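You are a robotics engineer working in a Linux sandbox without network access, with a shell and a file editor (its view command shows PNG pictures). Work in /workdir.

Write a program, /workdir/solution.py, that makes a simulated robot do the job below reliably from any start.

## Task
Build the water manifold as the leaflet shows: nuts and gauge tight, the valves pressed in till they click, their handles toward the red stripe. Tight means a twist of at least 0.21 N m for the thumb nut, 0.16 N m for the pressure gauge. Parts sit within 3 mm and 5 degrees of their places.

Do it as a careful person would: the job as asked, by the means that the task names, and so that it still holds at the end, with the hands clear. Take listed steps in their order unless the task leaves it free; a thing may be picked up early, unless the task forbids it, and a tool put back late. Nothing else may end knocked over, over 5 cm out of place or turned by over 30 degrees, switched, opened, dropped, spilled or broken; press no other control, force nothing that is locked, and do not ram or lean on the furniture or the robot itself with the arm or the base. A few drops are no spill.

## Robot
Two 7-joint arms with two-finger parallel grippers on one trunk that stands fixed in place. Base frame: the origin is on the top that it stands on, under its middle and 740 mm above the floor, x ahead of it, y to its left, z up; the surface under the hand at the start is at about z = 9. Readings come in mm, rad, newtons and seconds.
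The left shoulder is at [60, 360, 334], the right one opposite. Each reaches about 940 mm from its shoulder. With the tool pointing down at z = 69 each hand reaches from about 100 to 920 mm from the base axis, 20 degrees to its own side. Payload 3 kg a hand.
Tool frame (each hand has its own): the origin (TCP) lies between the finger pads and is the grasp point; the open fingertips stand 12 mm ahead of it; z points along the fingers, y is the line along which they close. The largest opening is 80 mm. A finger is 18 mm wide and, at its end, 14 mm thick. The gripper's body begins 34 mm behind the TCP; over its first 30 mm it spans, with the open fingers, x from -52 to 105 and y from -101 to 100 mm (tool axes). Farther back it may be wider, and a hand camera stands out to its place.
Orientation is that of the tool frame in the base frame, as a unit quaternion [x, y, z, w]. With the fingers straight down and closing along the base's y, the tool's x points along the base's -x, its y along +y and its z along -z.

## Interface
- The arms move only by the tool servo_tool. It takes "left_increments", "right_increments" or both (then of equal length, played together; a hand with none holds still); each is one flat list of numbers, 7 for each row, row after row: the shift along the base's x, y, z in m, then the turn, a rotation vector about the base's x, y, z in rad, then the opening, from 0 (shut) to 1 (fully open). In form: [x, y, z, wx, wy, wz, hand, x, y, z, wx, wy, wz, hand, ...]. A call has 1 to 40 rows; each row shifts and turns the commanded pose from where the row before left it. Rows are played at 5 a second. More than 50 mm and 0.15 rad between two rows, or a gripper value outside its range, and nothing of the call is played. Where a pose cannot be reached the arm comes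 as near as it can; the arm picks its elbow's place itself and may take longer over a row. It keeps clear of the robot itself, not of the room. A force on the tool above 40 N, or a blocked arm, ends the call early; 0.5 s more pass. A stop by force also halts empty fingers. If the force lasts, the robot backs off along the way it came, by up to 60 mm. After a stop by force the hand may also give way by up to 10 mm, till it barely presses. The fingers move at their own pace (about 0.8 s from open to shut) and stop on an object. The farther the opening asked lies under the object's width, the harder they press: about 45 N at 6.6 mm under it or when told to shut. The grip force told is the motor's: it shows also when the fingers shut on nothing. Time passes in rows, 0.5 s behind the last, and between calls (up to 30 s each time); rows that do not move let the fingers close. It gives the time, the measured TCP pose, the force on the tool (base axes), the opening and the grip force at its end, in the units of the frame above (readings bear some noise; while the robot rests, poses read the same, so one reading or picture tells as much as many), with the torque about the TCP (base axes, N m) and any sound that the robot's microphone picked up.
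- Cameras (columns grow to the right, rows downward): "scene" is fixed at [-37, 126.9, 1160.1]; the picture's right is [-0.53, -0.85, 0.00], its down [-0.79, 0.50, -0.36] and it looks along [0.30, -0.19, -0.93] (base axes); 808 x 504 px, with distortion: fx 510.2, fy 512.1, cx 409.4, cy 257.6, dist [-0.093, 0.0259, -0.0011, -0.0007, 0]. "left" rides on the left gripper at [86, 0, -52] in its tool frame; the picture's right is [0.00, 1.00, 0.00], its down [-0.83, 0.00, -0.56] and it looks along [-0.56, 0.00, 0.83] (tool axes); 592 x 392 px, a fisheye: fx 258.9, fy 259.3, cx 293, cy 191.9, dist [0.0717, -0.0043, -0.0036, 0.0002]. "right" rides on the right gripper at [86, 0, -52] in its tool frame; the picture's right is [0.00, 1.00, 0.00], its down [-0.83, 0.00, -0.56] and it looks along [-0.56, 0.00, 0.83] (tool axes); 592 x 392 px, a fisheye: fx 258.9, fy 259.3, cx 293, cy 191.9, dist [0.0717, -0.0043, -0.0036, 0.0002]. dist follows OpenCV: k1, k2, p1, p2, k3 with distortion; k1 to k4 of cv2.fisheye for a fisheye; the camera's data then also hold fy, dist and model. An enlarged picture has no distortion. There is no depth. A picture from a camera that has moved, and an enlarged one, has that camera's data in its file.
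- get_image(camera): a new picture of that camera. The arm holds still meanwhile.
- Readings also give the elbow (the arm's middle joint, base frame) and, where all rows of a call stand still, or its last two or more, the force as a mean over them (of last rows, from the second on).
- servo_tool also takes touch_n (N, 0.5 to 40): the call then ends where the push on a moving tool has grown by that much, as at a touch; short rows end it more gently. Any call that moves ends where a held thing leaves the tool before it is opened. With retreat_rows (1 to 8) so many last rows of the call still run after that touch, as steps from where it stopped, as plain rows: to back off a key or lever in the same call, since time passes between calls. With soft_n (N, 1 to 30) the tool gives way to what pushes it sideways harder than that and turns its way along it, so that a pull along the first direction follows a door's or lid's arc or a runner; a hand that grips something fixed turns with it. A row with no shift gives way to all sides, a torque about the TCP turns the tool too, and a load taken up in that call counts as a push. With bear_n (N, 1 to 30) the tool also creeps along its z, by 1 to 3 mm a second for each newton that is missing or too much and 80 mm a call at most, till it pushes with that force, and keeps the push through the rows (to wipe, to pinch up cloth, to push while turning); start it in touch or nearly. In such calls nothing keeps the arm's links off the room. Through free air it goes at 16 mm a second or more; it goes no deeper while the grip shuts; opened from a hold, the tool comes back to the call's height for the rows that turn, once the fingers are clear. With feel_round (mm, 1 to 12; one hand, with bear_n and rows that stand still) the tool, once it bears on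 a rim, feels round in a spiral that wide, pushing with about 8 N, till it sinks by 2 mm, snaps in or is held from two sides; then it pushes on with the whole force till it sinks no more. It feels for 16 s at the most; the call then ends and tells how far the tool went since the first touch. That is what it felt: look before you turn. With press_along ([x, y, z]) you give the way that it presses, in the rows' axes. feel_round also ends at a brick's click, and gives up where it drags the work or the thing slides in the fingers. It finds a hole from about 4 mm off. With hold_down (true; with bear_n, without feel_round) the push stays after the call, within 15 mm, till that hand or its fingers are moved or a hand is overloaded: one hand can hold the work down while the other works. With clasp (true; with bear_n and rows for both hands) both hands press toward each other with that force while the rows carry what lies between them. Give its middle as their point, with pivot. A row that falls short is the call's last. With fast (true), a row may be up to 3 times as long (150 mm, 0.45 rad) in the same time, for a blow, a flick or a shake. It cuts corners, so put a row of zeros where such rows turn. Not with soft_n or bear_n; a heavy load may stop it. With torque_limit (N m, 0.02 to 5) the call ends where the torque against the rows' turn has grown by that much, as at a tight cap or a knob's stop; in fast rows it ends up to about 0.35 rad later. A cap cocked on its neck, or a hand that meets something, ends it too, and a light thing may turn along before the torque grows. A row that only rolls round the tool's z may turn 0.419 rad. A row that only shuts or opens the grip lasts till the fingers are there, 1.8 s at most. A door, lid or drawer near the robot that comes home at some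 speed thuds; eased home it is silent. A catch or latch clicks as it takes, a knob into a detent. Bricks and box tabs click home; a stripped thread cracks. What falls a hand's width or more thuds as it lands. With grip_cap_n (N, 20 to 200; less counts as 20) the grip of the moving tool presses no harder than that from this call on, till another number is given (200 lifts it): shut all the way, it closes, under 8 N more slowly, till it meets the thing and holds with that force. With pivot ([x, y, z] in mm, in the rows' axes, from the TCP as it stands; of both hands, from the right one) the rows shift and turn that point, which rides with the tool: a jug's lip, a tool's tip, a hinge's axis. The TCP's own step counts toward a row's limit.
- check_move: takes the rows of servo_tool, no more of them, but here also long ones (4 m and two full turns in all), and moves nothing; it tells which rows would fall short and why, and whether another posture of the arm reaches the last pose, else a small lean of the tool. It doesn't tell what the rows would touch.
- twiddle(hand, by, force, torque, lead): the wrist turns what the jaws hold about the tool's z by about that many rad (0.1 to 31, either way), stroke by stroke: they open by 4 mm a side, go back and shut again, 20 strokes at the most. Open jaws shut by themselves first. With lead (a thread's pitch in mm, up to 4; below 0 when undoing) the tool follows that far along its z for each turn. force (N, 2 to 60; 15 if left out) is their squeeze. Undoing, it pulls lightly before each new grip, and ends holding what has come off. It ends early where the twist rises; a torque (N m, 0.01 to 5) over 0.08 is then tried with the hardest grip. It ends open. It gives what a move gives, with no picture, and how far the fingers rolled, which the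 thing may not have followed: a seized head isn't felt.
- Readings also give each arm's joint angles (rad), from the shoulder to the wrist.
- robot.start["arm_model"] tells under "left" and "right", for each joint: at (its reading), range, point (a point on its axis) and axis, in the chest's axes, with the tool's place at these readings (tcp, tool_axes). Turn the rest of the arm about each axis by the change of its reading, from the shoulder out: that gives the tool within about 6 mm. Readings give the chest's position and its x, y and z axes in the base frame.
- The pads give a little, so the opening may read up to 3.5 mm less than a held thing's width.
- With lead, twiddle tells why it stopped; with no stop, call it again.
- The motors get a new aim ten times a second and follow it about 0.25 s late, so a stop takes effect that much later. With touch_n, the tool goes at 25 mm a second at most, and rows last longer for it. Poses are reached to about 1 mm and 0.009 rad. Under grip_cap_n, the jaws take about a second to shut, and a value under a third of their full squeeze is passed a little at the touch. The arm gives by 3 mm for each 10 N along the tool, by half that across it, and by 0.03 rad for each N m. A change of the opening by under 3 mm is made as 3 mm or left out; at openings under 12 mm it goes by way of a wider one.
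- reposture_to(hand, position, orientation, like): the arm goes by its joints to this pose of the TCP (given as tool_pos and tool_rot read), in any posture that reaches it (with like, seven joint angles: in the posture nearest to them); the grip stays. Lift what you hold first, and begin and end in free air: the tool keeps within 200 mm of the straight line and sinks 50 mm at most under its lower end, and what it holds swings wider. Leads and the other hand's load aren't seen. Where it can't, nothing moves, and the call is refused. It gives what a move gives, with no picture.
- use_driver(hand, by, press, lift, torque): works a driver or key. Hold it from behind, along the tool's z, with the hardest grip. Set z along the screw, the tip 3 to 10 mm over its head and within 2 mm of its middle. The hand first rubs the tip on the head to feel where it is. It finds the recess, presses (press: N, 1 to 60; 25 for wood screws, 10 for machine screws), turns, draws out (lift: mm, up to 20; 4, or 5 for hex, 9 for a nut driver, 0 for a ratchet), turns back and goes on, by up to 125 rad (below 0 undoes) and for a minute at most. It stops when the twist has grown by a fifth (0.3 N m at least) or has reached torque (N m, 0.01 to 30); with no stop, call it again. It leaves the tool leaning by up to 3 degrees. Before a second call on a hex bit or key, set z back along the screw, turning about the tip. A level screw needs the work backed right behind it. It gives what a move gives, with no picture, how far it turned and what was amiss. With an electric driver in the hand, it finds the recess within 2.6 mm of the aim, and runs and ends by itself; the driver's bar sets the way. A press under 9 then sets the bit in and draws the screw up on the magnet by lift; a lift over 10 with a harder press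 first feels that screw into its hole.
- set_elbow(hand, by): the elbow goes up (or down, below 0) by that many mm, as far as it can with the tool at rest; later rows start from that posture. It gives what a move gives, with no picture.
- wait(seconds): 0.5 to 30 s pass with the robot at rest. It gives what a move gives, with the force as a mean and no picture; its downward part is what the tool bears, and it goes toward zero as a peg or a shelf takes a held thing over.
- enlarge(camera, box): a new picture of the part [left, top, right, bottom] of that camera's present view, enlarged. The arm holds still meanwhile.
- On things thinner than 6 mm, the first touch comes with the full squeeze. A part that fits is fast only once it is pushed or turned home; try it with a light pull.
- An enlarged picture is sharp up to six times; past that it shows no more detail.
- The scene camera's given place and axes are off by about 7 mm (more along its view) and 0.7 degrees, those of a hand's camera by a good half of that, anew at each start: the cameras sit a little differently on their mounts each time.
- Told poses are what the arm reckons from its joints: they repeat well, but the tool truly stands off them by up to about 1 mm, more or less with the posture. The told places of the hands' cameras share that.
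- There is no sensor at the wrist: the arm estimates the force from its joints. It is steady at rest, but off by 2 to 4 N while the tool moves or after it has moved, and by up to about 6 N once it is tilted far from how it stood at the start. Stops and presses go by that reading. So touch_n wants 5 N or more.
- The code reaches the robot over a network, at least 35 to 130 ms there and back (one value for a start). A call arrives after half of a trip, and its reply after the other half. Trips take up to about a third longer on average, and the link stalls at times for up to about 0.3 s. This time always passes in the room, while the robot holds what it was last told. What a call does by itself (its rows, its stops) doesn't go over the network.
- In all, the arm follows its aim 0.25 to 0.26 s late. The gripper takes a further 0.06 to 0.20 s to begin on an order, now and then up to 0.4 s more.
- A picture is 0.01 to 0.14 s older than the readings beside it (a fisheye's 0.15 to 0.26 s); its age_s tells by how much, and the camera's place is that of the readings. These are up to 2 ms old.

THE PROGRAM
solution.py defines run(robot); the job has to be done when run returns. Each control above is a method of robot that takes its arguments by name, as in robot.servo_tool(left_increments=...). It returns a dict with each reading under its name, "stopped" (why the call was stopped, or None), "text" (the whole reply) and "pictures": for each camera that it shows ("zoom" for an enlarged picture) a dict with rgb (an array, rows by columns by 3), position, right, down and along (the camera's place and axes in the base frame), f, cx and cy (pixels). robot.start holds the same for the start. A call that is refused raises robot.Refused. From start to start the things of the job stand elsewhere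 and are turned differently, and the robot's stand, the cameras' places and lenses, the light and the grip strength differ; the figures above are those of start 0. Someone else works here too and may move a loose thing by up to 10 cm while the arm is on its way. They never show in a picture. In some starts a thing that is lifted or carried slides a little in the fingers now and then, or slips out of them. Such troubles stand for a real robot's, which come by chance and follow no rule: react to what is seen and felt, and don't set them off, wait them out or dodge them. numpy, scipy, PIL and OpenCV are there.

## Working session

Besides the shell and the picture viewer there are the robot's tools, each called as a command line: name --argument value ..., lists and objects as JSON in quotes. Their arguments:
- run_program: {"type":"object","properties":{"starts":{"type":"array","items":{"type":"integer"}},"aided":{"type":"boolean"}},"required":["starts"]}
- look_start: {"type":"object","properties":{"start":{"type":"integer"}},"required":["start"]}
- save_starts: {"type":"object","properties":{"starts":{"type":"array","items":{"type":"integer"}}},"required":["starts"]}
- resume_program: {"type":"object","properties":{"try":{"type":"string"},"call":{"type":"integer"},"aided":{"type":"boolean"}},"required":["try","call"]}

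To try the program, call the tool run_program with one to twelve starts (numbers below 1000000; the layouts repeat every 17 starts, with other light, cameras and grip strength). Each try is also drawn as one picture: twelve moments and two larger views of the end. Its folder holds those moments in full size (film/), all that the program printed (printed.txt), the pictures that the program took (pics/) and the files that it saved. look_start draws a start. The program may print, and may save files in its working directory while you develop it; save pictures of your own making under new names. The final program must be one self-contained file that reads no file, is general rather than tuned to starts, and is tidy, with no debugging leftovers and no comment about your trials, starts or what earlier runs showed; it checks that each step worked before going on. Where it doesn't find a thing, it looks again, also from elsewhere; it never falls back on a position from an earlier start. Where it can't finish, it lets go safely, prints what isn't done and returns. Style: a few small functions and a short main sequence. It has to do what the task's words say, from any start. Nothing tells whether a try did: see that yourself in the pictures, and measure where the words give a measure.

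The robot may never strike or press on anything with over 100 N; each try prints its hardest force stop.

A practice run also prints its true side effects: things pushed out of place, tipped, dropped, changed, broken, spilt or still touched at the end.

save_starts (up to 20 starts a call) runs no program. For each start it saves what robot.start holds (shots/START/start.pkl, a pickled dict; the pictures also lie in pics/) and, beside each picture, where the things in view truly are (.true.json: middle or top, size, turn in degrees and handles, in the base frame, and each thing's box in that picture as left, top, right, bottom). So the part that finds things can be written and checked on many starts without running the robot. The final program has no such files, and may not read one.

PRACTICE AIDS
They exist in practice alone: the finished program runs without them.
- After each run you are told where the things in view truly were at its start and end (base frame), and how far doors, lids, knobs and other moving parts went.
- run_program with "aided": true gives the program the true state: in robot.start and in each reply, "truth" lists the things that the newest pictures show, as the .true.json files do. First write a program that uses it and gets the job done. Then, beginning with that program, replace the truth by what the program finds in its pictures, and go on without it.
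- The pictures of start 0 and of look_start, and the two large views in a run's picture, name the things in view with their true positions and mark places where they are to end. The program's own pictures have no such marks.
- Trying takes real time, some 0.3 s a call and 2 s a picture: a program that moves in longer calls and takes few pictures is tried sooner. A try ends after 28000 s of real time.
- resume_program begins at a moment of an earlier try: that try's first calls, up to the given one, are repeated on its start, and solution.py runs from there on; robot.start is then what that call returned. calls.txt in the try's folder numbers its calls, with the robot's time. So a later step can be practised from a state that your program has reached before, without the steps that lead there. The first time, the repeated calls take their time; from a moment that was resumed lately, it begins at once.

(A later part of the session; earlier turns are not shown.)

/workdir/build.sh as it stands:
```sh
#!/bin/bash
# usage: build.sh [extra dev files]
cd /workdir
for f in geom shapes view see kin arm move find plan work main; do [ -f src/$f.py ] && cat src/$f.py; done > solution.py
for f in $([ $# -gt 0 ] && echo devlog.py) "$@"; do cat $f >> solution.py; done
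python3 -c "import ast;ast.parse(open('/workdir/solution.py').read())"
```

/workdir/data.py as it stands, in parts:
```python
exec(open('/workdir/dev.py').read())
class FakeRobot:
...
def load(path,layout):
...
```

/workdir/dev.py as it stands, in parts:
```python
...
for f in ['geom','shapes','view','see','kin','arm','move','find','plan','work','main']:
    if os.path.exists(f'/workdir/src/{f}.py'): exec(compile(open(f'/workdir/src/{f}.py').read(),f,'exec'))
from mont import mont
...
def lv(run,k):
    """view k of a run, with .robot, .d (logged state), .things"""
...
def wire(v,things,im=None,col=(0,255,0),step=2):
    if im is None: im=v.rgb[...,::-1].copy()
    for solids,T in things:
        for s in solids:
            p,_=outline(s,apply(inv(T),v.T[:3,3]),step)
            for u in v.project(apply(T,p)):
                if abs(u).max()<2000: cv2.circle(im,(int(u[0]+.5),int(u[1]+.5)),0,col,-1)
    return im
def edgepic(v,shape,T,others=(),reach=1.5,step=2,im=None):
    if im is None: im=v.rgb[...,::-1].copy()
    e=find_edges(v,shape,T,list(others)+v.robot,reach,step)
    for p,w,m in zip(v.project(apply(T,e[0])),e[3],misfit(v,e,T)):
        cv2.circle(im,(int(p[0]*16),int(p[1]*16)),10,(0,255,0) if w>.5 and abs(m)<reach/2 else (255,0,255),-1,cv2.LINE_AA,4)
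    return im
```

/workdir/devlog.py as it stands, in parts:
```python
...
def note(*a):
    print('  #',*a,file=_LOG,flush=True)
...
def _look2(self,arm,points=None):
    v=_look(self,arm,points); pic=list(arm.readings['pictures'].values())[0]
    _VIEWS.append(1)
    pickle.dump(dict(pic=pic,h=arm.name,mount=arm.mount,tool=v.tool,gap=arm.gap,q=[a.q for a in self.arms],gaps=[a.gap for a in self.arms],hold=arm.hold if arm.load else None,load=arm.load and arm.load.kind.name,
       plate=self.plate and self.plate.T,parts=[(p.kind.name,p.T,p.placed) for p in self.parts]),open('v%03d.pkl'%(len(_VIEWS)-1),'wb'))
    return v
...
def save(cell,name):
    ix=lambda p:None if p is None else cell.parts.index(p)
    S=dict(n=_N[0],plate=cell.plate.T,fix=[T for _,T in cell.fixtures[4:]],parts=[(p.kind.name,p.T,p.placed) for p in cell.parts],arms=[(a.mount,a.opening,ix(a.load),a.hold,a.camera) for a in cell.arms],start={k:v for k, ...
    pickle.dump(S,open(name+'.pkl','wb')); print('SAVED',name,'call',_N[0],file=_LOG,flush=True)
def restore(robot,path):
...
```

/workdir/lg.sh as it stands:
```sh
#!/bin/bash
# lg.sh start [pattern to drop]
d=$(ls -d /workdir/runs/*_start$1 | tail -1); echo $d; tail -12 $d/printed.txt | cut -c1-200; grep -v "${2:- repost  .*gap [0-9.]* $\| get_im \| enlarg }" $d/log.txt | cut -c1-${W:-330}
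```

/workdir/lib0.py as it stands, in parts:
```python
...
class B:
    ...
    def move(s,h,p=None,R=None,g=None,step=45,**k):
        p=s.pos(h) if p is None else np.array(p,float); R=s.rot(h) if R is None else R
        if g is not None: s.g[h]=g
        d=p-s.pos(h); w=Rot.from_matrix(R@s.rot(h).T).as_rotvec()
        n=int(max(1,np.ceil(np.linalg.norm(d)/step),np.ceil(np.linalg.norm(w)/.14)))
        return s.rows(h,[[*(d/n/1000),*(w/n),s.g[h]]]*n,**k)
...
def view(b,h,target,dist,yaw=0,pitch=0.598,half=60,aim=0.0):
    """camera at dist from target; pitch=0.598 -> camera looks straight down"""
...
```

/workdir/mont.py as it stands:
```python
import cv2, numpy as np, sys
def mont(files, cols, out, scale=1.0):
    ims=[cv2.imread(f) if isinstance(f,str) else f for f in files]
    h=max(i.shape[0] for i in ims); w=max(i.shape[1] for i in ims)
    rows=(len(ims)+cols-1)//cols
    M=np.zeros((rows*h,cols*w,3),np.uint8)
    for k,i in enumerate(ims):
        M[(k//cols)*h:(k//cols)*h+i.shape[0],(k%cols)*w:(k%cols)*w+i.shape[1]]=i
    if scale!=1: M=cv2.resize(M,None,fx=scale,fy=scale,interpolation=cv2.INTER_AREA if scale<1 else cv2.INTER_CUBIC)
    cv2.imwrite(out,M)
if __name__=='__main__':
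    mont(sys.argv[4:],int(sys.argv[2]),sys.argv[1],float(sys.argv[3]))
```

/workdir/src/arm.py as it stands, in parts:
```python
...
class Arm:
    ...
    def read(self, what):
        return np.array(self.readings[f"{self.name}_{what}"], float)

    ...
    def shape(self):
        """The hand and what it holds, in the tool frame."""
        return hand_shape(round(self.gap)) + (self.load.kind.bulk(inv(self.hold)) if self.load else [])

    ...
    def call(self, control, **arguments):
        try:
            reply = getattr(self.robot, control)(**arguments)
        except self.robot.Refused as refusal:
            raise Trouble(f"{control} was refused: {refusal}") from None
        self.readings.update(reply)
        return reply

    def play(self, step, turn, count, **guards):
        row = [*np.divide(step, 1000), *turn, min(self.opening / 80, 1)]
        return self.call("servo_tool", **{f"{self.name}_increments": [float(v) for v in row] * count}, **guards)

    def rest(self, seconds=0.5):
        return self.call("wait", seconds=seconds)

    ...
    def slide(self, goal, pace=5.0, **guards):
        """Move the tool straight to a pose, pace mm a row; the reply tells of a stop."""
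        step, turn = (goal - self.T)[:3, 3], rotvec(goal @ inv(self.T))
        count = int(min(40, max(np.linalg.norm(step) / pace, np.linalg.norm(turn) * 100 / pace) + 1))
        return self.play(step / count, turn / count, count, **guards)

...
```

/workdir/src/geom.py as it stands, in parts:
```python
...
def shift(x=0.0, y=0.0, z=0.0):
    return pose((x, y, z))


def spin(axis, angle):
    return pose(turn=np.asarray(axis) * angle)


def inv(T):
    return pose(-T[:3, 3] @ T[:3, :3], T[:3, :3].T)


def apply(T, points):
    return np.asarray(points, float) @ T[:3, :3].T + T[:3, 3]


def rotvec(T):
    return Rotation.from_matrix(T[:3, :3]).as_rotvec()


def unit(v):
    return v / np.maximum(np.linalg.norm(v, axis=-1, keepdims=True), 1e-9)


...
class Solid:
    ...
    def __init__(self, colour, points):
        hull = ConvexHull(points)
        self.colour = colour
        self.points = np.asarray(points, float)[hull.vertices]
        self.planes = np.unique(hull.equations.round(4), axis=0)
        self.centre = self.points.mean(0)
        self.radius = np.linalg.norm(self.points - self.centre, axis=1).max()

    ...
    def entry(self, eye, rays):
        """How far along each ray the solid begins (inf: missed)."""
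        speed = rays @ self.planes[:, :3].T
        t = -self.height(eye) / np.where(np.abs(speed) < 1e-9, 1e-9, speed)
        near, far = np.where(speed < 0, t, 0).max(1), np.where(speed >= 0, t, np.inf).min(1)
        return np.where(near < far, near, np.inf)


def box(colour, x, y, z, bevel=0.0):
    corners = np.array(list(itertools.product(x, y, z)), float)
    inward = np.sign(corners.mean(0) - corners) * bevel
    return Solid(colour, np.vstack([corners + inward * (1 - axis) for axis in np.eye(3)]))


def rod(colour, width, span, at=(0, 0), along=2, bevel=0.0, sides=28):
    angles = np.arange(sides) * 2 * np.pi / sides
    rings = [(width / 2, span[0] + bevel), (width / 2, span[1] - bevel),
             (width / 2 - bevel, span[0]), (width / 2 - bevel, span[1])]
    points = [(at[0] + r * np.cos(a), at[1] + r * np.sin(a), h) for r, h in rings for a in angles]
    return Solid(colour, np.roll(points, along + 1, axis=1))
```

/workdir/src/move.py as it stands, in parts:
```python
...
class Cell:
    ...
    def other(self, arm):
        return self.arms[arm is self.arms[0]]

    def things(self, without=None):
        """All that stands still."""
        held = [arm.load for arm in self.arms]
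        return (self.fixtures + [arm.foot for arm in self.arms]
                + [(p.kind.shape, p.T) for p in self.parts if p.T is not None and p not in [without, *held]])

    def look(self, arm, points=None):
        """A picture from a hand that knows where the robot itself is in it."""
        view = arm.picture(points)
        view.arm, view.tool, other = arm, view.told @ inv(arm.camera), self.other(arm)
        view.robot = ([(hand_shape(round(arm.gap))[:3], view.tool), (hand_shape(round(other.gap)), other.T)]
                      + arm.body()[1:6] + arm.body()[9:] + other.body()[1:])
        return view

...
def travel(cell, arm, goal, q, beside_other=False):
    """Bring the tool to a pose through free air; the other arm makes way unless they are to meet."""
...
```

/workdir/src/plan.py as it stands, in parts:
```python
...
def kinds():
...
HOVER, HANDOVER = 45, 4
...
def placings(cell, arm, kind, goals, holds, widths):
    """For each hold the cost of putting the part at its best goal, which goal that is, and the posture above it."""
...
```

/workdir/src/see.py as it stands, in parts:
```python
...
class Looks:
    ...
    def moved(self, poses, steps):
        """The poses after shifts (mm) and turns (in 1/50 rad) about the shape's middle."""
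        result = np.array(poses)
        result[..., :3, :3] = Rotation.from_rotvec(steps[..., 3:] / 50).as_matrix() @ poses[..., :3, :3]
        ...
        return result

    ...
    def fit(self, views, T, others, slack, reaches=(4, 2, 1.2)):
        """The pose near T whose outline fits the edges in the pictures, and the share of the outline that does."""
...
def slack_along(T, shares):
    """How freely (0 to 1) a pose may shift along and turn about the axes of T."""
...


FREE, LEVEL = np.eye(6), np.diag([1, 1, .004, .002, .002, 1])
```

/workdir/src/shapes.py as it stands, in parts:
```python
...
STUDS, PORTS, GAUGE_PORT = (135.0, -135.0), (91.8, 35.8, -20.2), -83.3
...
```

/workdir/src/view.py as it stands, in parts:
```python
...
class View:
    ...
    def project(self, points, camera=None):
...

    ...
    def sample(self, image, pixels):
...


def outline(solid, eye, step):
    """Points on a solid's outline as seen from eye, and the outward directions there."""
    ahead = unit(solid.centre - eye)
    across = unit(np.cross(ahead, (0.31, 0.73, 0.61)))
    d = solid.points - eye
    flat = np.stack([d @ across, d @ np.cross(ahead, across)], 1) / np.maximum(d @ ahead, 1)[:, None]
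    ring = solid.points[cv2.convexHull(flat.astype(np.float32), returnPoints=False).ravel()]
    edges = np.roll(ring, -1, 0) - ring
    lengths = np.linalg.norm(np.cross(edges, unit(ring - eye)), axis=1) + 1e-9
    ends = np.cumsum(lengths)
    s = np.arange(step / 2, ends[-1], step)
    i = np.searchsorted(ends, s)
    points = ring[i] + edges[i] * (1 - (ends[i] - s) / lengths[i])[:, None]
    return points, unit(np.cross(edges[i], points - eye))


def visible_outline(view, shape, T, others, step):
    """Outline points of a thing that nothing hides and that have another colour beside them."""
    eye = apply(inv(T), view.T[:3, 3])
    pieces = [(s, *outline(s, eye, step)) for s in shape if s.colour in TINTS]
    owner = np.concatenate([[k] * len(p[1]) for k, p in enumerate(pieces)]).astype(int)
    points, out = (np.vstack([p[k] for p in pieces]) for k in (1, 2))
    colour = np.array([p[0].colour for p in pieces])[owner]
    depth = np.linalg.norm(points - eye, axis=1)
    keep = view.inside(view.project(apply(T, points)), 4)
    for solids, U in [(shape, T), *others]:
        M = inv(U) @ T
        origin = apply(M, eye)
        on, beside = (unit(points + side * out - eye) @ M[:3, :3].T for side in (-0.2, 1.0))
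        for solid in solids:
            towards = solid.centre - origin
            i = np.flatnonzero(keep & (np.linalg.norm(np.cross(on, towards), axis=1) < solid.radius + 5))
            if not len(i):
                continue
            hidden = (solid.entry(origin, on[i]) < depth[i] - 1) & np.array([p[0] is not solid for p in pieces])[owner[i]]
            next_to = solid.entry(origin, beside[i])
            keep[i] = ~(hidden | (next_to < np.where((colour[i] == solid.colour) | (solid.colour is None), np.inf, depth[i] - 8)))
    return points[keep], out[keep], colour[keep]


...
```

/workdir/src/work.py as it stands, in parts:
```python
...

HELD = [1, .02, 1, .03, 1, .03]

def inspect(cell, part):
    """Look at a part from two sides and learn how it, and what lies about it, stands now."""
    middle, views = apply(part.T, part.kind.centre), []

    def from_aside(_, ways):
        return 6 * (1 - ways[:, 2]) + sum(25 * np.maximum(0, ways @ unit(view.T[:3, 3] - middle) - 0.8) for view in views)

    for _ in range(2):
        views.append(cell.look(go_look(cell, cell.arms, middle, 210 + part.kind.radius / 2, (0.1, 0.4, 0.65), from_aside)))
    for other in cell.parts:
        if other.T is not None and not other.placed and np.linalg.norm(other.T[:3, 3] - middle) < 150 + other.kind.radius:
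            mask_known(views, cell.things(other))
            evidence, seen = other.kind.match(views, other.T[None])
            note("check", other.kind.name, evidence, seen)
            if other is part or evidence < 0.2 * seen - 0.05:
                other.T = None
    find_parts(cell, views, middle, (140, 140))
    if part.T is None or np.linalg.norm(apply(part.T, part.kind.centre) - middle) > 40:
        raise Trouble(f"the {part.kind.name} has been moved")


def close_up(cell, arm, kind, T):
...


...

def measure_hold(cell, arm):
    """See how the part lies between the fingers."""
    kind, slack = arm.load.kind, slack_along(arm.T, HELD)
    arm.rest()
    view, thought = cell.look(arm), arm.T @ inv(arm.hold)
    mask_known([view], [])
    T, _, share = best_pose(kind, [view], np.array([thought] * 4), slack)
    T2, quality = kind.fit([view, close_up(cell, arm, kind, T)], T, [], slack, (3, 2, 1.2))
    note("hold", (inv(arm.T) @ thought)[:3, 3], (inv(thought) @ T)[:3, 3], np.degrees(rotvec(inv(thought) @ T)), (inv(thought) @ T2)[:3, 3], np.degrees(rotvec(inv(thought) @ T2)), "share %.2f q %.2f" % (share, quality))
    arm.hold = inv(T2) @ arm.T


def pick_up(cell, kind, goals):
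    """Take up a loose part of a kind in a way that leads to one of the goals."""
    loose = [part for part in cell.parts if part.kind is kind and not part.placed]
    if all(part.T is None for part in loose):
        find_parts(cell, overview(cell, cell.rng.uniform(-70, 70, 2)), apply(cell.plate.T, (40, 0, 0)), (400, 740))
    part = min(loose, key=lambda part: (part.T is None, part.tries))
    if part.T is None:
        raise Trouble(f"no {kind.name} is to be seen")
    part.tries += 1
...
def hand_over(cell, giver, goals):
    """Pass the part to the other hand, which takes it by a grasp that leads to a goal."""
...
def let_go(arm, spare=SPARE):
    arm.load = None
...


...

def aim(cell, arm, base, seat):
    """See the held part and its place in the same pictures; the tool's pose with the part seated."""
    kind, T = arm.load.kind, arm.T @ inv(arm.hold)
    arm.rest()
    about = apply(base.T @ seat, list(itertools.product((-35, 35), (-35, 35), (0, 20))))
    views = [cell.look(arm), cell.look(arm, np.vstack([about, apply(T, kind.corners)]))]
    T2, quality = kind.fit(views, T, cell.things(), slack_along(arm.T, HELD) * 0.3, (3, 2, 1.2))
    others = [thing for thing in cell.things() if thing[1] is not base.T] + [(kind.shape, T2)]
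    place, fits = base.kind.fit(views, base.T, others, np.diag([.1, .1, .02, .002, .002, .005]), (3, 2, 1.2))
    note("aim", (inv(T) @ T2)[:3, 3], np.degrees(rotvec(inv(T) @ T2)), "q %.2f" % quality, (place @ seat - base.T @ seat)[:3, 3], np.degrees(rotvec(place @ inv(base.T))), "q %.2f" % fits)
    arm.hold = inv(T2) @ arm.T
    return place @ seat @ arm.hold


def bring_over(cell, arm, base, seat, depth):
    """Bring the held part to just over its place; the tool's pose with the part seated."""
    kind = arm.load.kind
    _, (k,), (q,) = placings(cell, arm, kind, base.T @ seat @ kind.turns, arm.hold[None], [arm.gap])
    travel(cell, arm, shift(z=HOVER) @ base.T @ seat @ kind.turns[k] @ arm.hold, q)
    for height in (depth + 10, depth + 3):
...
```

View /tmp/m.png

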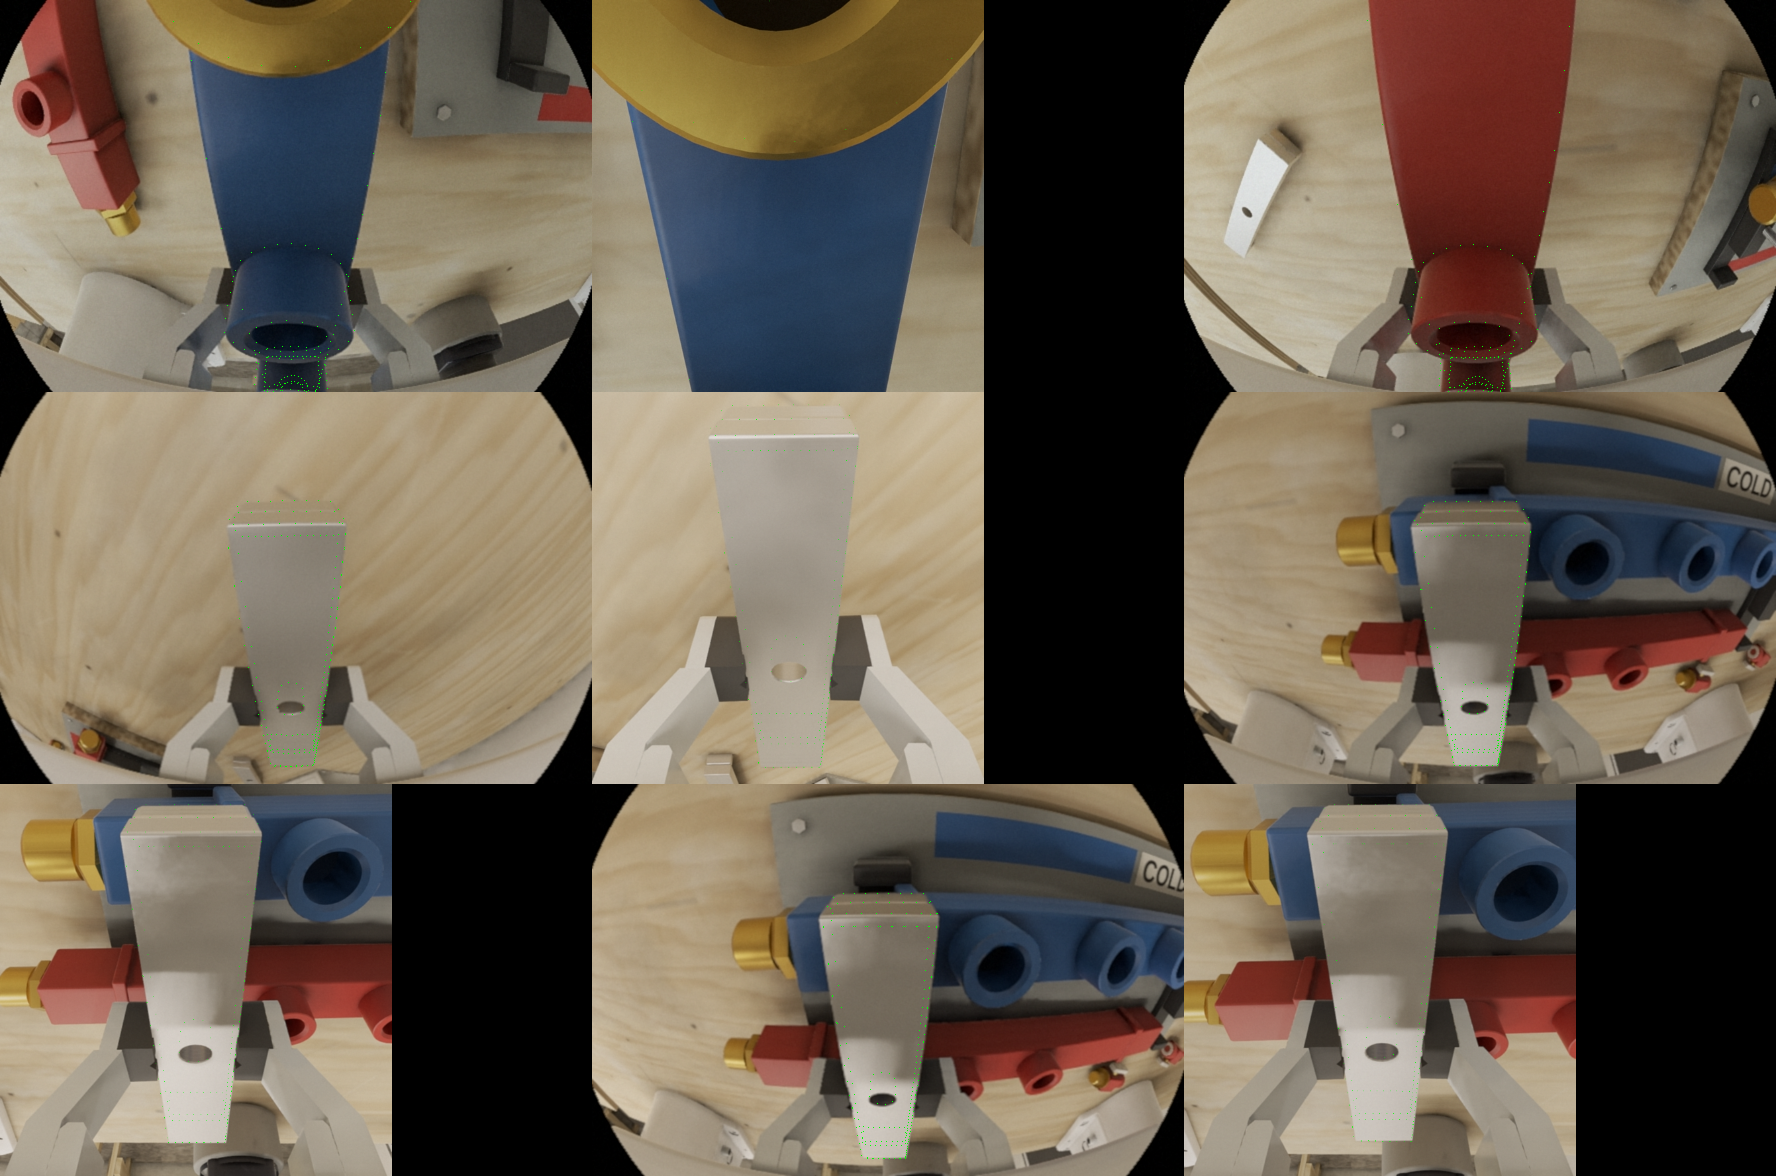

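```bash
cd /workdir
python3 - <<'E'
import re
p='/workdir/src/geom.py'; s=open(p).read()
s=s.replace('''        hull = ConvexHull(points)
        self.colour = colour
        self.points = np.asarray(points, float)[hull.vertices]
        self.planes = np.unique(hull.equations.round(4), axis=0)
''','''        self.colour, self.hull = colour, ConvexHull(points)
        self.points = self.hull.points[self.hull.vertices]
        self.planes = np.unique(self.hull.equations.round(4), axis=0)
''')
s=s.replace('''        return np.where(near < far, near, np.inf)
''','''        return np.where(near < far, near, np.inf)

    def outline(self, eye, step):
        """Points on the outline as seen from eye, and the outward directions there."""
        front = self.hull.equations @ [*eye, 1] > 0
        face, corner = np.nonzero(front[:, None] & ~front[self.hull.neighbors])
        a, b = (self.hull.points[self.hull.simplices[face, (corner + k) % 3]] for k in (1, 2))
        out = np.cross(b - a, unit((a + b) / 2 - eye))
        lengths = np.linalg.norm(out, axis=1) + 1e-9
        ends = np.cumsum(lengths)
        s = np.arange(step / 2, lengths.sum(), step)
        i = np.searchsorted(ends, s)
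        points = b[i] + (a - b)[i] * ((ends[i] - s) / lengths[i])[:, None]
        return points, unit(out[i]) * np.sign(((points - self.centre) * out[i]).sum(1, keepdims=True))
''')
open(p,'w').write(s)
p='/workdir/src/view.py'; s=open(p).read()
i=s.index('def outline(solid'); j=s.index('def visible_outline')
s=s[:i]+s[j:]
s=s.replace('*outline(s, eye, step)','*s.outline(eye, step)')
open(p,'w').write(s)
p='/workdir/dev.py'; s=open(p).read()
s=s.replace('outline(s,apply(inv(T),v.T[:3,3]),step)','s.outline(apply(inv(T),v.T[:3,3]),step)')
open(p,'w').write(s)
E
cat > /tmp/b.py <<'E'
import sys; sys.path.insert(0,'/workdir')
from dev import *
run='/workdir/runs/014_start0'
ims=[]
for k in (20,31,42,44,53,55):
    v=lv(run,k); kind=kinds()[v.d['load']]
    T0=v.tool@inv(v.d['hold'])
    for d in ([0,0,0,0,0,0],[4,0,0,0,0,0],[0,0,4,0,0,0],[0,0,0,0,3,0]):
        Ts=kind.moved(T0,np.kron(np.eye(2),v.tool[:3,:3])@np.array(d,float))
        T,q=kind.fit([v],Ts,[],slack_along(v.tool,HELD),(5,3,2,1.2))
        print(k,d,(inv(T0)@T)[:3,3],np.degrees(rotvec(inv(T0)@T)),q)
        if not any(d): ims.append(edgepic(v,kind.shape,T,step=1))
mont(ims,3,'/tmp/m.png')
E
python3 /tmp/b.py
```

```text
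20 [0, 0, 0, 0, 0, 0] [ 0.01  0.29 -0.79] [-0.9  -0.01  0.05] 0.8747767969767253
20 [4, 0, 0, 0, 0, 0] [ 0.02  0.32 -0.46] [-0.36 -0.02  0.03] 0.6666666666666666
20 [0, 0, 4, 0, 0, 0] [ 0.01  0.27 -0.83] [-0.93 -0.01  0.05] 0.8576411577860514
20 [0, 0, 0, 0, 3, 0] [ 0.01  0.28 -0.8 ] [-0.91 -0.01  0.05] 0.8947438952128093
31 [0, 0, 0, 0, 0, 0] [-0.13  0.93 -1.45] [-1.42 -0.01 -0.22] 0.8565109622570894
31 [4, 0, 0, 0, 0, 0] [-0.14  0.76 -1.28] [-1.29 -0.01 -0.23] 0.8048780487804879
31 [0, 0, 4, 0, 0, 0] [-0.13  1.21 -1.6 ] [-1.46  0.   -0.23] 0.8444444444444444
31 [0, 0, 0, 0, 3, 0] [-0.13  1.24 -1.68] [-1.56  0.   -0.22] 0.8372093023255814
42 [0, 0, 0, 0, 0, 0] [-0.14  0.09 -0.32] [-0.03  0.07 -0.02] 0.9296739863700608
42 [4, 0, 0, 0, 0, 0] [-2.64  0.1   0.09] [-0.03 -0.28  0.02] 0.7760553664901626
42 [0, 0, 4, 0, 0, 0] [-0.13  0.09 -0.33] [-0.03  0.07 -0.02] 0.9464580626714797
42 [0, 0, 0, 0, 3, 0] [-0.12  0.09 -0.35] [-0.03  0.06 -0.03] 0.9368755846607443
44 [0, 0, 0, 0, 0, 0] [-0.58  0.04  0.57] [-0.02  0.08  0.21] 0.9369246833178461
44 [4, 0, 0, 0, 0, 0] [-5.75  0.01  1.27] [-0.01 -0.73  0.2 ] 0.8158343928654986
44 [0, 0, 4, 0, 0, 0] [-0.57  0.04  0.56] [-0.02  0.07  0.21] 0.9372062118685978
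44 [0, 0, 0, 0, 3, 0] [-0.58  0.03  0.57] [-0.02  0.08  0.21] 0.926325799980942
53 [0, 0, 0, 0, 0, 0] [ 0.25 -0.16 -0.18] [ 0.04 -0.25 -0.14] 0.7227909886107157
53 [4, 0, 0, 0, 0, 0] [-3.05 -0.1   1.06] [ 0.03 -0.03 -0.14] 0.5760384397441835
53 [0, 0, 4, 0, 0, 0] [ 0.29 -0.15 -0.21] [ 0.04 -0.27 -0.14] 0.7444791242378915
53 [0, 0, 0, 0, 3, 0] [ 0.26 -0.15 -0.18] [ 0.04 -0.25 -0.14] 0.7348098274801864
55 [0, 0, 0, 0, 0, 0] [-0.43 -0.08  1.12] [ 0.02 -0.77  0.1 ] 0.6505777371724446
55 [4, 0, 0, 0, 0, 0] [-6.89  0.02  3.88] [-0.01 -0.14  0.21] 0.5120655050083082
55 [0, 0, 4, 0, 0, 0] [-0.05 -0.07  0.68] [ 0.02 -1.08  0.04] 0.6804215730031333
55 [0, 0, 0, 0, 3, 0] [-0.16 -0.08  0.81] [ 0.02 -0.98  0.05] 0.682065278371175
```

```bash
cd /workdir && cat > /tmp/c.py <<'E'
import sys; sys.path.insert(0,'/workdir')
import dev
from dev import *
run='/workdir/runs/014_start0'
# edge profile across bar side in a few views
for k,name in ((17,'blue bar'),(19,'blue bar'),(20,'blue bar'),(28,'red bar'),(30,'red bar'),(31,'red bar')):
    v=lv(run,k); kind=kinds()[name]
    T0=v.tool@inv(v.d['hold']) if v.d['load'] else [T for n,T,p in v.d['parts'] if n==name][0]
    T,q=kind.fit([v],T0,[],LEVEL if not v.d['load'] else slack_along(v.tool,[1,1,.01,.01,.01,1]),(5,3,2,1.2))
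    pts,out,col=visible_outline(v,kind.shape[:1],T,[(kind.shape[1:],T)]+v.robot,1)
    res=[]
    for g in (0,1,2.2):
        px=v.project(apply(T,pts)); pm=v.project(apply(T,pts+out))-px; sc=np.linalg.norm(pm,axis=1)
        o=np.arange(-8,8.1,.25)
        L=v.sample(v.rgb.astype(np.float32),px[:,None]+o[None,:,None]*unit(pm)[:,None])[...,1]
        L=np.log(L+12) if g==0 else L**g
        lev=(L-L[:,-6:].mean(1,keepdims=True))/(L[:,:6].mean(1,keepdims=True)-L[:,-6:].mean(1,keepdims=True))
        pos=o[0]+lev.sum(1)*.25-.125
        side=np.abs(out[:,1])<.3
        a=np.median(pos[side&(out[:,0]>0)]/sc[side&(out[:,0]>0)]); b=np.median(pos[side&(out[:,0]<0)]/sc[side&(out[:,0]<0)])
        res.append((a+b)/2)
    print(k,name,'px/mm %.2f'%np.median(sc),np.array(res),q)
E
python3 /tmp/c.py
```

```text
17 blue bar px/mm 0.82 [1.66 1.82 2.09] 0.6707616707616708
19 blue bar px/mm 4.91 [-0.15 -0.11 -0.05] 0.9069340440048568
20 blue bar px/mm 5.29 [-0.    0.04  0.09] 0.8627450980392157
28 red bar px/mm 0.88 [1.2  1.56 2.05] 0.7027777777777777
30 red bar px/mm 4.99 [0.   0.05 0.12] 0.9782608695652174
31 red bar px/mm 5.40 [0.02 0.09 0.16] 0.7906976744186046
```

```bash
cd /workdir && python3 - <<'E'
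p='/workdir/src/work.py'; s=open(p).read()
i=s.index('def measure_hold'); j=s.index('def pick_up')
s=s[:i]+'''def measure_hold(cell, arm):
    """See how the part lies between the fingers."""
    kind, slack, thought = arm.load.kind, slack_along(arm.T, HELD), arm.T @ inv(arm.hold)
    arm.rest()
    view = cell.look(arm)
    T, quality = kind.fit([view], thought, [], slack, (5, 3, 2, 1.2))
    note("hold", kind.name, (inv(thought) @ T)[:3, 3], np.degrees(rotvec(inv(thought) @ T)), "q %.2f" % quality)
    arm.hold = inv(T) @ arm.T
    return view


'''+s[j:]
i=s.index('def aim(')
s=s[:i]+'''def aim(cell, arm, base, seat):
    """See the held part and its place in the same picture; the tool's pose with the part seated."""
    views = [measure_hold(cell, arm)]
    others = [thing for thing in cell.things() if thing[1] is not base.T] + [(arm.load.kind.shape, arm.T @ inv(arm.hold))]
    place, fits = base.kind.fit(views, base.T, others, np.diag([.1, .1, .02, .002, .002, .005]), (3, 2, 1.2))
    note("aim", (place @ seat - base.T @ seat)[:3, 3], np.degrees(rotvec(place @ inv(base.T))), "q %.2f" % fits)
    return place @ seat @ arm.hold


def bring_over(cell, arm, base, seat, depth):
    """Bring the held part to just over its place; the tool's pose with the part seated."""
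    kind = arm.load.kind
    _, (k,), (q,) = placings(cell, arm, kind, base.T @ seat @ kind.turns, arm.hold[None], [arm.gap])
    travel(cell, arm, shift(z=HOVER) @ base.T @ seat @ kind.turns[k] @ arm.hold, q)
    for height in (depth + 10, depth + 3):
        seated = aim(cell, arm, base, seat @ kind.turns[k])
        arm.slide(shift(z=height) @ seated, 4)
    return seated
'''
open(p,'w').write(s)
p='/workdir/devlog.py'; s=open(p).read()
s=s.replace("    _VIEWS.append(1)\n","    _VIEWS.append(1)\n    tr=arm.readings.get('truth')\n")
s=s.replace("pickle.dump(dict(pic=pic,","pickle.dump(dict(truth=tr,pic=pic,")
open(p,'w').write(s)
E
cat > t2.py <<'E'
def fetch(cell,name,base,seat):
    kind=kinds()[name]; goals=base.T@seat@kind.turns
    pick_up(cell,kind,goals)
    for _ in range(3):
        arm=next(a for a in cell.arms if a.load)
        c=placings(cell,arm,kind,goals,arm.hold[None],[arm.gap])[0][0]; note('place cost',c)
        if c<30: return arm
        hand_over(cell,arm,goals)
def check(cell,arm):
    part=arm.load; part.T=arm.T@inv(arm.hold); part.placed=True
    let_go(arm,8); arm.rest()
    T,q=part.kind.fit([cell.look(arm),close_up(cell,arm,part.kind,part.T)],part.T,cell.things(part),np.diag([1,1,1,.05,.05,1]))
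    note('after',(inv(cell.plate.T)@T)[:3,3],np.degrees(rotvec(inv(cell.plate.T)@T)),q); part.T=T
    return part
def lay(cell,arm,seated):
    arm.slide(shift(z=-3)@seated,2,touch_n=8)
    note('left',(arm.T-seated)[:3,3])
    if (arm.T-seated)[2,3]>2.5:
        arm.play((0,0,0),(0,0,0),3,bear_n=10,feel_round=4)
        note('left',(arm.T-seated)[:3,3])
    return check(cell,arm)
def run(robot):
    cell=restore(robot,'/workdir/runs/014_start0/s0.pkl')
    for name,seat,depth in (('blue bar',shift(45,0,26.2),18),('red bar',shift(-45,0,26.2),18),('strap',shift(0,135,47),24),('strap',shift(0,-135,47),24)):
        arm=fetch(cell,name,cell.plate,seat)
        lay(cell,arm,bring_over(cell,arm,cell.plate,seat,depth))
    save(cell,'s1')
    seat=shift(0,135,64)
    arm=fetch(cell,'nut',cell.plate,seat)
    seated=bring_over(cell,arm,cell.plate,seat,16)
    save(cell,'s2')
    arm.slide(seated,1,touch_n=6)
    note('left',(arm.T-seated)[:3,3])
    save(cell,'s3')
    for _ in range(2):
        arm.call('twiddle',hand=arm.name,by=12,lead=1.25,torque=0.3)
        note('left',(arm.T-seated)[:3,3])
        cell.look(arm)
E
./build.sh t2.py
```

```text
(no output)
```

resume_program --try "014_start0" --call 57 --aided true

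```text
start 0: the program crashed; ended at 90 s after 7 calls; force stops 0; side effects: none; picture: runs/015_start0/film.png
truly, at the start (base frame, mm): hot water manifold middle [370.0, 257.0, 23.0], turned -6.0 degrees; cold water manifold middle [205.0, 161.0, 23.0], turned -7.0 degrees; clamp strap middle [382.0, 422.0, 9.0], turned -145.0 degrees; clamp strap middle [527.0, 97.0, 9.0], turned 37.0 degrees; hot outlet valve middle [202.0, -362.0, 12.0], turned 67.0 degrees; hot outlet valve middle [191.0, -231.0, 12.0], turned -109.0 degrees; hot outlet valve middle [576.0, -316.0, 12.0], turned 119.0 degrees; cold outlet valve middle [210.0, -490.0, 12.0], turned -107.0 degrees; cold outlet valve middle [522.0, -194.0, 12.0], turned -159.0 degrees; cold outlet valve middle [578.0, -493.0, 12.0], turned -16.0 degrees; thumb nut middle [476.0, -390.0, 30.0], turned -97.0 degrees; thumb nut middle [382.0, -434.0, 30.0], turned -70.0 degrees; pressure gauge middle [542.0, -69.0, 21.0], turned -37.0 degrees; manifold leaflet middle [702.0, -41.0, 133.0], turned -89.0 degrees
truly, at the end (base frame, mm): hot water manifold middle [370.0, 257.0, 23.0], turned -6.0 degrees; cold water manifold middle [205.0, 161.0, 23.0], turned -7.0 degrees; clamp strap middle [382.0, 422.0, 9.0], turned -145.0 degrees; clamp strap middle [527.0, 97.0, 9.0], turned 37.0 degrees; hot outlet valve middle [202.0, -362.0, 12.0], turned 67.0 degrees; hot outlet valve middle [191.0, -231.0, 12.0], turned -109.0 degrees; hot outlet valve middle [576.0, -316.0, 12.0], turned 119.0 degrees; cold outlet valve middle [210.0, -490.0, 12.0], turned -107.0 degrees; cold outlet valve middle [522.0, -194.0, 12.0], turned -159.0 degrees; cold outlet valve middle [578.0, -493.0,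 12.0], turned -16.0 degrees; thumb nut middle [476.0, -390.0, 30.0], turned -97.0 degrees; pressure gauge middle [542.0, -69.0, 21.0], turned -37.0 degrees
Traceback (most recent call last):
  File "solution.py", line 1258, in run
    arm=fetch(cell,name,cell.plate,seat)
  File "solution.py", line 1236, in fetch
    pick_up(cell,kind,goals)
    ~~~~~~~^^^^^^^^^^^^^^^^^
  File "solution.py", line 1121, in pick_up
    raise Trouble(f"the {kind.name} cannot be reached")
<run_path>.Trouble: the blue bar cannot be reached
```

```bash
cd /workdir && ./lg.sh 0 XXX | tail -20; cat runs/015_start0/calls.txt | tail -8
```

```text
  File "<frozen runpy>", line 203, in _run_module_as_main
  File "<frozen runpy>", line 88, in _run_code
  File "solution.py", line 1258, in run
    arm=fetch(cell,name,cell.plate,seat)
  File "solution.py", line 1236, in fetch
    pick_up(cell,kind,goals)
    ~~~~~~~^^^^^^^^^^^^^^^^^
  File "solution.py", line 1121, in pick_up
    raise Trouble(f"the {kind.name} cannot be reached")
<run_path>.Trouble: the blue bar cannot be reached
58 81s/68 L repost   [219.  134.1 239.3] F [ 1.9 -0.2  1.4] gap 80.0 
60 82s/70 L get_im   [219.  134.  239.3] F [ 1.9 -0.2  1.4] gap 80.0 0
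61 85s/73 L repost   [457.2 359.9 397. ] F [ 0.  -1.7  0. ] gap 80.0 
62 88s/76 R repost   [248.2  85.4 224. ] F [ 0.5  1.3 -0.2] gap 80.0 
64 89s/78 R get_im   [248.6  85.1 224.3] F [ 0.5  1.7 -0.6] gap 80.0 1
  # check red bar [2.12] [2.39]
  # check blue bar [1.48] [2.21]
  # search blue bar [205.07 168.83  18.54] [-1. -0. -0.] ev 1.29 share 0.52 q 0.41 False
57 75.5 s get_image
58 80.9 s reposture_to
59 82.0 s wait
60 82.0 s get_image
61 85.1 s reposture_to
62 88.3 s reposture_to
63 89.4 s wait
64 89.5 s get_image
```

```bash
cd /workdir && python3 - <<'E'
p='/workdir/src/work.py'; s=open(p).read()
s=s.replace('''            note("check", other.kind.name, evidence, seen)
            if other is part or evidence < 0.2 * seen - 0.05:
                other.T = None
''','''            T, quality = other.kind.fit(views, other.T, cell.things(other), LEVEL, (5, 3, 2))
            note("check", other.kind.name, evidence, seen, quality)
            if other is part:
                other.T = T if evidence > 0.4 * seen and quality > 0.55 else None
            elif evidence < 0.2 * seen - 0.05:
                other.T = None
''')
open(p,'w').write(s)
E
./build.sh t2.py
```

```text
(no output)
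```

resume_program --try "014_start0" --call 57 --aided true

```text
start 0: the program ran to its end; ended at 419 s after 169 calls; force stops 0; side effects: none; picture: runs/016_start0/film.png
truly, at the start (base frame, mm): hot water manifold middle [370.0, 257.0, 23.0], turned -6.0 degrees; cold water manifold middle [205.0, 161.0, 23.0], turned -7.0 degrees; clamp strap middle [382.0, 422.0, 9.0], turned -145.0 degrees; clamp strap middle [527.0, 97.0, 9.0], turned 37.0 degrees; hot outlet valve middle [202.0, -362.0, 12.0], turned 67.0 degrees; hot outlet valve middle [191.0, -231.0, 12.0], turned -109.0 degrees; hot outlet valve middle [576.0, -316.0, 12.0], turned 119.0 degrees; cold outlet valve middle [210.0, -490.0, 12.0], turned -107.0 degrees; cold outlet valve middle [522.0, -194.0, 12.0], turned -159.0 degrees; cold outlet valve middle [578.0, -493.0, 12.0], turned -16.0 degrees; thumb nut middle [476.0, -390.0, 30.0], turned -97.0 degrees; thumb nut middle [382.0, -434.0, 30.0], turned -70.0 degrees; pressure gauge middle [542.0, -69.0, 21.0], turned -37.0 degrees; manifold leaflet middle [702.0, -41.0, 133.0], turned -89.0 degrees
truly, at the end (base frame, mm): hot water manifold middle [295.0, -78.0, 49.0], turned -90.0 degrees; cold water manifold middle [385.0, -77.0, 49.0], turned -90.0 degrees; clamp strap middle [340.0, 46.0, 56.0], turned 91.0 degrees; clamp strap middle [341.0, -225.0, 56.0], turned 91.0 degrees; hot outlet valve middle [202.0, -362.0, 12.0], turned 67.0 degrees; hot outlet valve middle [191.0, -231.0, 12.0], turned -109.0 degrees; hot outlet valve middle [576.0, -316.0, 12.0], turned 119.0 degrees; cold outlet valve middle [210.0, -490.0, 12.0], turned -107.0 degrees; cold outlet valve middle [522.0, -194.0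, 12.0], turned -159.0 degrees; cold outlet valve middle [578.0, -493.0, 12.0], turned -16.0 degrees; thumb nut middle [476.0, -390.0, 30.0], turned -97.0 degrees; thumb nut middle [340.0, 45.0, 77.0], turned 176.0 degrees; pressure gauge middle [542.0, -69.0, 21.0], turned -37.0 degrees; manifold leaflet middle [702.0, -41.0, 133.0], turned -89.0 degrees
```

```bash
cd /workdir && ./lg.sh 0 " repost  .*gap [0-9.]* $\| get_im \| enlarg \|servo_  d=.*gap [0-9.]* $"
```

```text
/workdir/runs/016_start0
  # check red bar [2.1] [2.39] 0.6818119928541375
  # check blue bar [1.45] [2.21] 0.7153488264740596
  # pick blue bar right 0.3 29 [ 0.  8. 20.] [ 0.  0. -1.] [-0.  0. -1.]
  # last look [-0.41  0.44  0.01] [-0.01 -0.    0.1 ] 0.9310344827586207
71 100s/26 R servo_ {'touch_n': 8} d=[ -0.21   0.51 -30.04] [208.4 160.6  19.7] F [1.9 0.8 1.5] gap 40.9 
  # hold blue bar [-0.02 -0.14 -0.7 ] [-1.06 -0.02 -0.02] q 0.85
  # place cost 0.13237339054359956
  # hold blue bar [0.02 0.95 0.95] [ 0.29 -0.01  0.14] q 0.84
  # aim [ 0.16 -0.26  0.01] [-0.    0.   -0.02] q 0.95
  # hold blue bar [ 0.03 -0.34  0.16] [-0.26 -0.02  0.14] q 0.75
  # aim [ 0.22 -0.1   0.06] [-0.    0.   -0.02] q 0.95
86 120s/60 R servo_ {'touch_n': 8} d=[ -0.4    0.54 -23.47] [385.3 -82.   45.7] F [ 2.2  1.3 -1.9] gap 29.9 stopped in row 12 (right hand): the force on the tool changed by as much as was asked; the commanded pose now lies on the row's line, as far along as the tool got
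  # left [ 0.2  -0.84 -1.03]
  # after [45.52 -0.96 25.79] [-0.12  0.11 -0.05] 0.743202416918429
  # check red bar [2.07] [2.31] 0.775766016713092
  # check strap [0.83] [1.01] 0.5380137660360743
  # pick red bar right 0.9 29 [ 0.  8. 20.] [ 0.  0. -1.] [ 0.  0. -1.]
  # last look [-0.16 -0.13  0.02] [-0.01 -0.    0.14] 0.967032967032967
105 144s/84 R servo_ {'touch_n': 8} d=[  0.49  -0.03 -30.07] [374.3 256.5  20.3] F [1.5 1.6 0.6] gap 40.9 
  # hold red bar [-0.08  0.98 -1.38] [-1.53 -0.   -0.15] q 0.79
  # place cost 0.7321355565067886
  # hold red bar [-0.02 -0.01  1.16] [ 0.82 -0.01 -0.04] q 0.68
  # aim [-0.06 -0.16 -0.  ] [-0. -0. -0.] q 1.00
  # hold red bar [-0.12  0.19 -0.64] [-0.71 -0.02 -0.19] q 0.76
  # aim [-0.22 -0.2   0.01] [0. 0. 0.] q 0.91
119 165s/118 R servo_ {'touch_n': 8} d=[ -0.25  -0.28 -24.11] [295.  -82.5  46.3] F [-0.7  2.9  3.2] gap 29.9 
  # left [ 0.45  0.58 -1.49]
  # after [-45.14  -2.07  26.84] [-0.27  0.01  0.06] 0.7702894942861208
  # check strap [1.63] [1.82] 0.7866243954621683
  # pick strap left 1.7 24 [ 0.  0. 15.] [ 0.  0. -1.] [ 0. -0. -1.]
  # last look [ 0.09 -0.02  0.02] [0.   0.02 0.08] 0.9777203947251395
138 194s/150 L servo_ {'touch_n': 8} d=[ -0.47   0.33 -30.17] [382.  421.   15.1] F [-0.5 -0.6  0.9] gap 35.9 
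  # hold strap [0.51 0.35 0.11] [-0.09 -0.28 -0.09] q 0.87
  # place cost 0.2331377861168342
  # hold strap [-0.22  0.21 -0.12] [-0.05  0.71 -0.16] q 0.71
  # aim [ 0.34 -0.    0.04] [-0.    0.   -0.01] q 0.86
  # hold strap [0.6  0.21 0.54] [-0.06 -0.52  0.17] q 0.79
  # aim [ 0.34 -0.26  0.04] [-0.   -0.   -0.01] q 0.83
153 216s/187 L servo_ {'touch_n': 8} d=[  0.51   0.64 -29.93] [339.4  45.1  62. ] F [-1.4 -0.9  1.2] gap 23.2 stopped in row 15 (left hand): the force on the tool changed by as much as was asked; the commanded pose now lies on the row's line, as far along as the tool got
  # left [ 0.09 -0.04  0.03]
  # after [  2.86 134.89  48.61] [0.02 0.25 0.18] 0.834619870185852
  # check gauge [0.49] [1.79] 0.640219892636694
  # check strap [1.35] [1.93] 0.8898021674878671
  # pick strap left 0.8 24 [ 0.  0. 15.] [ 0.  0. -1.] [-0.  0. -1.]
  # last look [-0.09  0.22  0.01] [-0.   -0.   -0.07] 0.9945652173913043
173 245s/219 L servo_ {'touch_n': 8} d=[ -0.24  -0.22 -30.94] [527.5  97.   14.5] F [-1.8 -0.1  0.3] gap 36.1 
  # hold strap [ 0.84 -0.21 -0.97] [ 0.06 -0.67 -0.5 ] q 0.49
  # place cost 0.2262856806901011
  # hold strap [ 1.4  -0.16 -0.23] [ 0.05 -0.06 -0.28] q 0.61
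  # aim [ 0.47  0.34 -0.04] [-0. -0. -0.] q 0.82
  # hold strap [-1.03 -0.14  0.46] [0.   0.72 0.05] q 0.68
  # aim [ 0.55  0.1  -0.04] [-0. -0. -0.] q 0.76
188 265s/251 L servo_ {'touch_n': 8} d=[ -0.24  -0.3  -30.36] [ 342.6 -224.7   62.5] F [0.7 0.  4.2] gap 23.2 
  # left [ 0.64 -0.4   0.16]
  # after [   1.04 -134.96   48.06] [  -0.25   -0.3  -179.5 ] 0.8498543765193731
SAVED s1 call 193
  # check blue valve [1.67] [2.3] 0.5609808758238759
  # check blue valve [1.21] [2.18] 0.5128257266112736
  # check nut [1.65] [2.01] 0.6426309918882833
  # check nut [1.62] [1.98] 0.8714552958414865
  # pick nut right 1.7 31 [ 0.   0.  15.5] [ 0.  0. -1.] [-0. -0. -1.]
  # last look [-1.32 -0.11  0.  ] [-0.    0.   -0.69] 0.8725490196078431
208 300s/293 R servo_ {'touch_n': 8} d=[ -0.07   0.39 -29.73] [ 383.6 -433.    35.1] F [0.5 0.7 0.5] gap 43.0 
  # hold nut [ 1.85 -1.15  1.32] [-0.58 -0.98 -0.01] q 0.79
  # place cost 0.20668699431414167
  # hold nut [-3.77  2.11 -2.78] [1.36 2.36 0.02] q 0.60
  # aim [ 0.13  0.11 -0.18] [ 0.01 -0.   -0.02] q 0.90
  # hold nut [ 1.83 -1.17  1.5 ] [-0.72 -1.25 -0.  ] q 0.74
  # aim [ 0.38 -0.28 -0.08] [ 0.   -0.   -0.01] q 0.95
SAVED s2 call 221
222 320s/327 R servo_ {'touch_n': 6} d=[ -0.02  -0.03 -18.46] [339.   44.6  93.6] F [ 1.   0.7 -0.3] gap 30.8 stopped in row 9 (right hand): the force on the tool changed by as much as was asked; the commanded pose now lies on the row's line, as far along as the tool got
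  # left [-0.38  0.43 14.16]
SAVED s3 call 222
223 364s/379 R twiddl {'by': 12, 'lead': 1.25, 'torque': 0.3}  [340.2  45.2  90.4] F [2.1 1.4 0.1] gap 48.3 fingers rolled: 12.008 | strokes: 5
  # left [ 0.82  1.03 10.96]
225 419s/440 R twiddl {'by': 12, 'lead': 1.25, 'torque': 0.3}  [339.5  44.8  87.7] F [ 0.   0.2 -0.2] gap 48.1 fingers rolled: 12.008 | strokes: 6
  # left [0.12 0.63 8.26]
```

```bash
cd /workdir
python3 - <<'E'
p='/workdir/src/work.py'; s=open(p).read()
s=s.replace("HELD = [1, .02, 1, .03, 1, .03]","HELD = [.04, .02, .04, .01, .03, .02]")
open(p,'w').write(s)
p='/workdir/devlog.py'; s=open(p).read()
s+='''def truth(cell,word):
    for t in cell.arms[0].readings.get('truth') or []:
        if word in str(t.get('name')): note('TRUTH',{k:v for k,v in t.items() if k not in ('box','boxes')})
'''
open(p,'w').write(s)
s=open('/workdir/t2.py').read()
s=s[:s.index('def run(')]
open('/workdir/tl.py','w').write(s)
E
cat > t3.py <<'E'
def screw(cell,arm,seated,torque,lead,word):
    for _ in range(4):
        r=arm.call('twiddle',hand=arm.name,by=10,lead=lead,torque=torque)
        note('left',(arm.T-seated)[:3,3],arm.read('torque'),{k:v for k,v in r.items() if not k.startswith(('left','right','chest','pictures','text','truth'))})
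        cell.look(arm); truth(cell,word)
        if r['stopped'] or 'twist' in r['text']: break
    arm.opening=arm.gap
    check(cell,arm)
def run(robot):
    cell=restore(robot,'/workdir/runs/016_start0/s3.pkl')
    arm=next(a for a in cell.arms if a.load)
    seated=shift(z=-14.16)@arm.T
    screw(cell,arm,seated,0.3,3,'nut')
    save(cell,'s4')
    bar=[p for p in cell.parts if p.kind.name=='blue bar'][0]
    seat=shift(0,GAUGE_PORT,35.3)
    arm=fetch(cell,'gauge',bar,seat)
    seated=bring_over(cell,arm,bar,seat,10)
    arm.slide(seated,1,touch_n=6)
    note('left',(arm.T-seated)[:3,3])
    save(cell,'s5')
    screw(cell,arm,seated,0.25,3,'gauge')
    save(cell,'s6')
    seat=shift(0,PORTS[0],30.3)@spin(Z,np.pi)
    arm=fetch(cell,'blue valve',bar,seat)
    seated=bring_over(cell,arm,bar,seat,15)
    save(cell,'s7')
    arm.slide(seated,1,touch_n=6)
    note('left',(arm.T-seated)[:3,3])
    arm.slide(shift(z=-10)@seated,1,touch_n=30)
    note('left',(arm.T-seated)[:3,3])
    check(cell,arm); truth(cell,'cold outlet')
E
./build.sh tl.py t3.py
```

```text
(no output)
```

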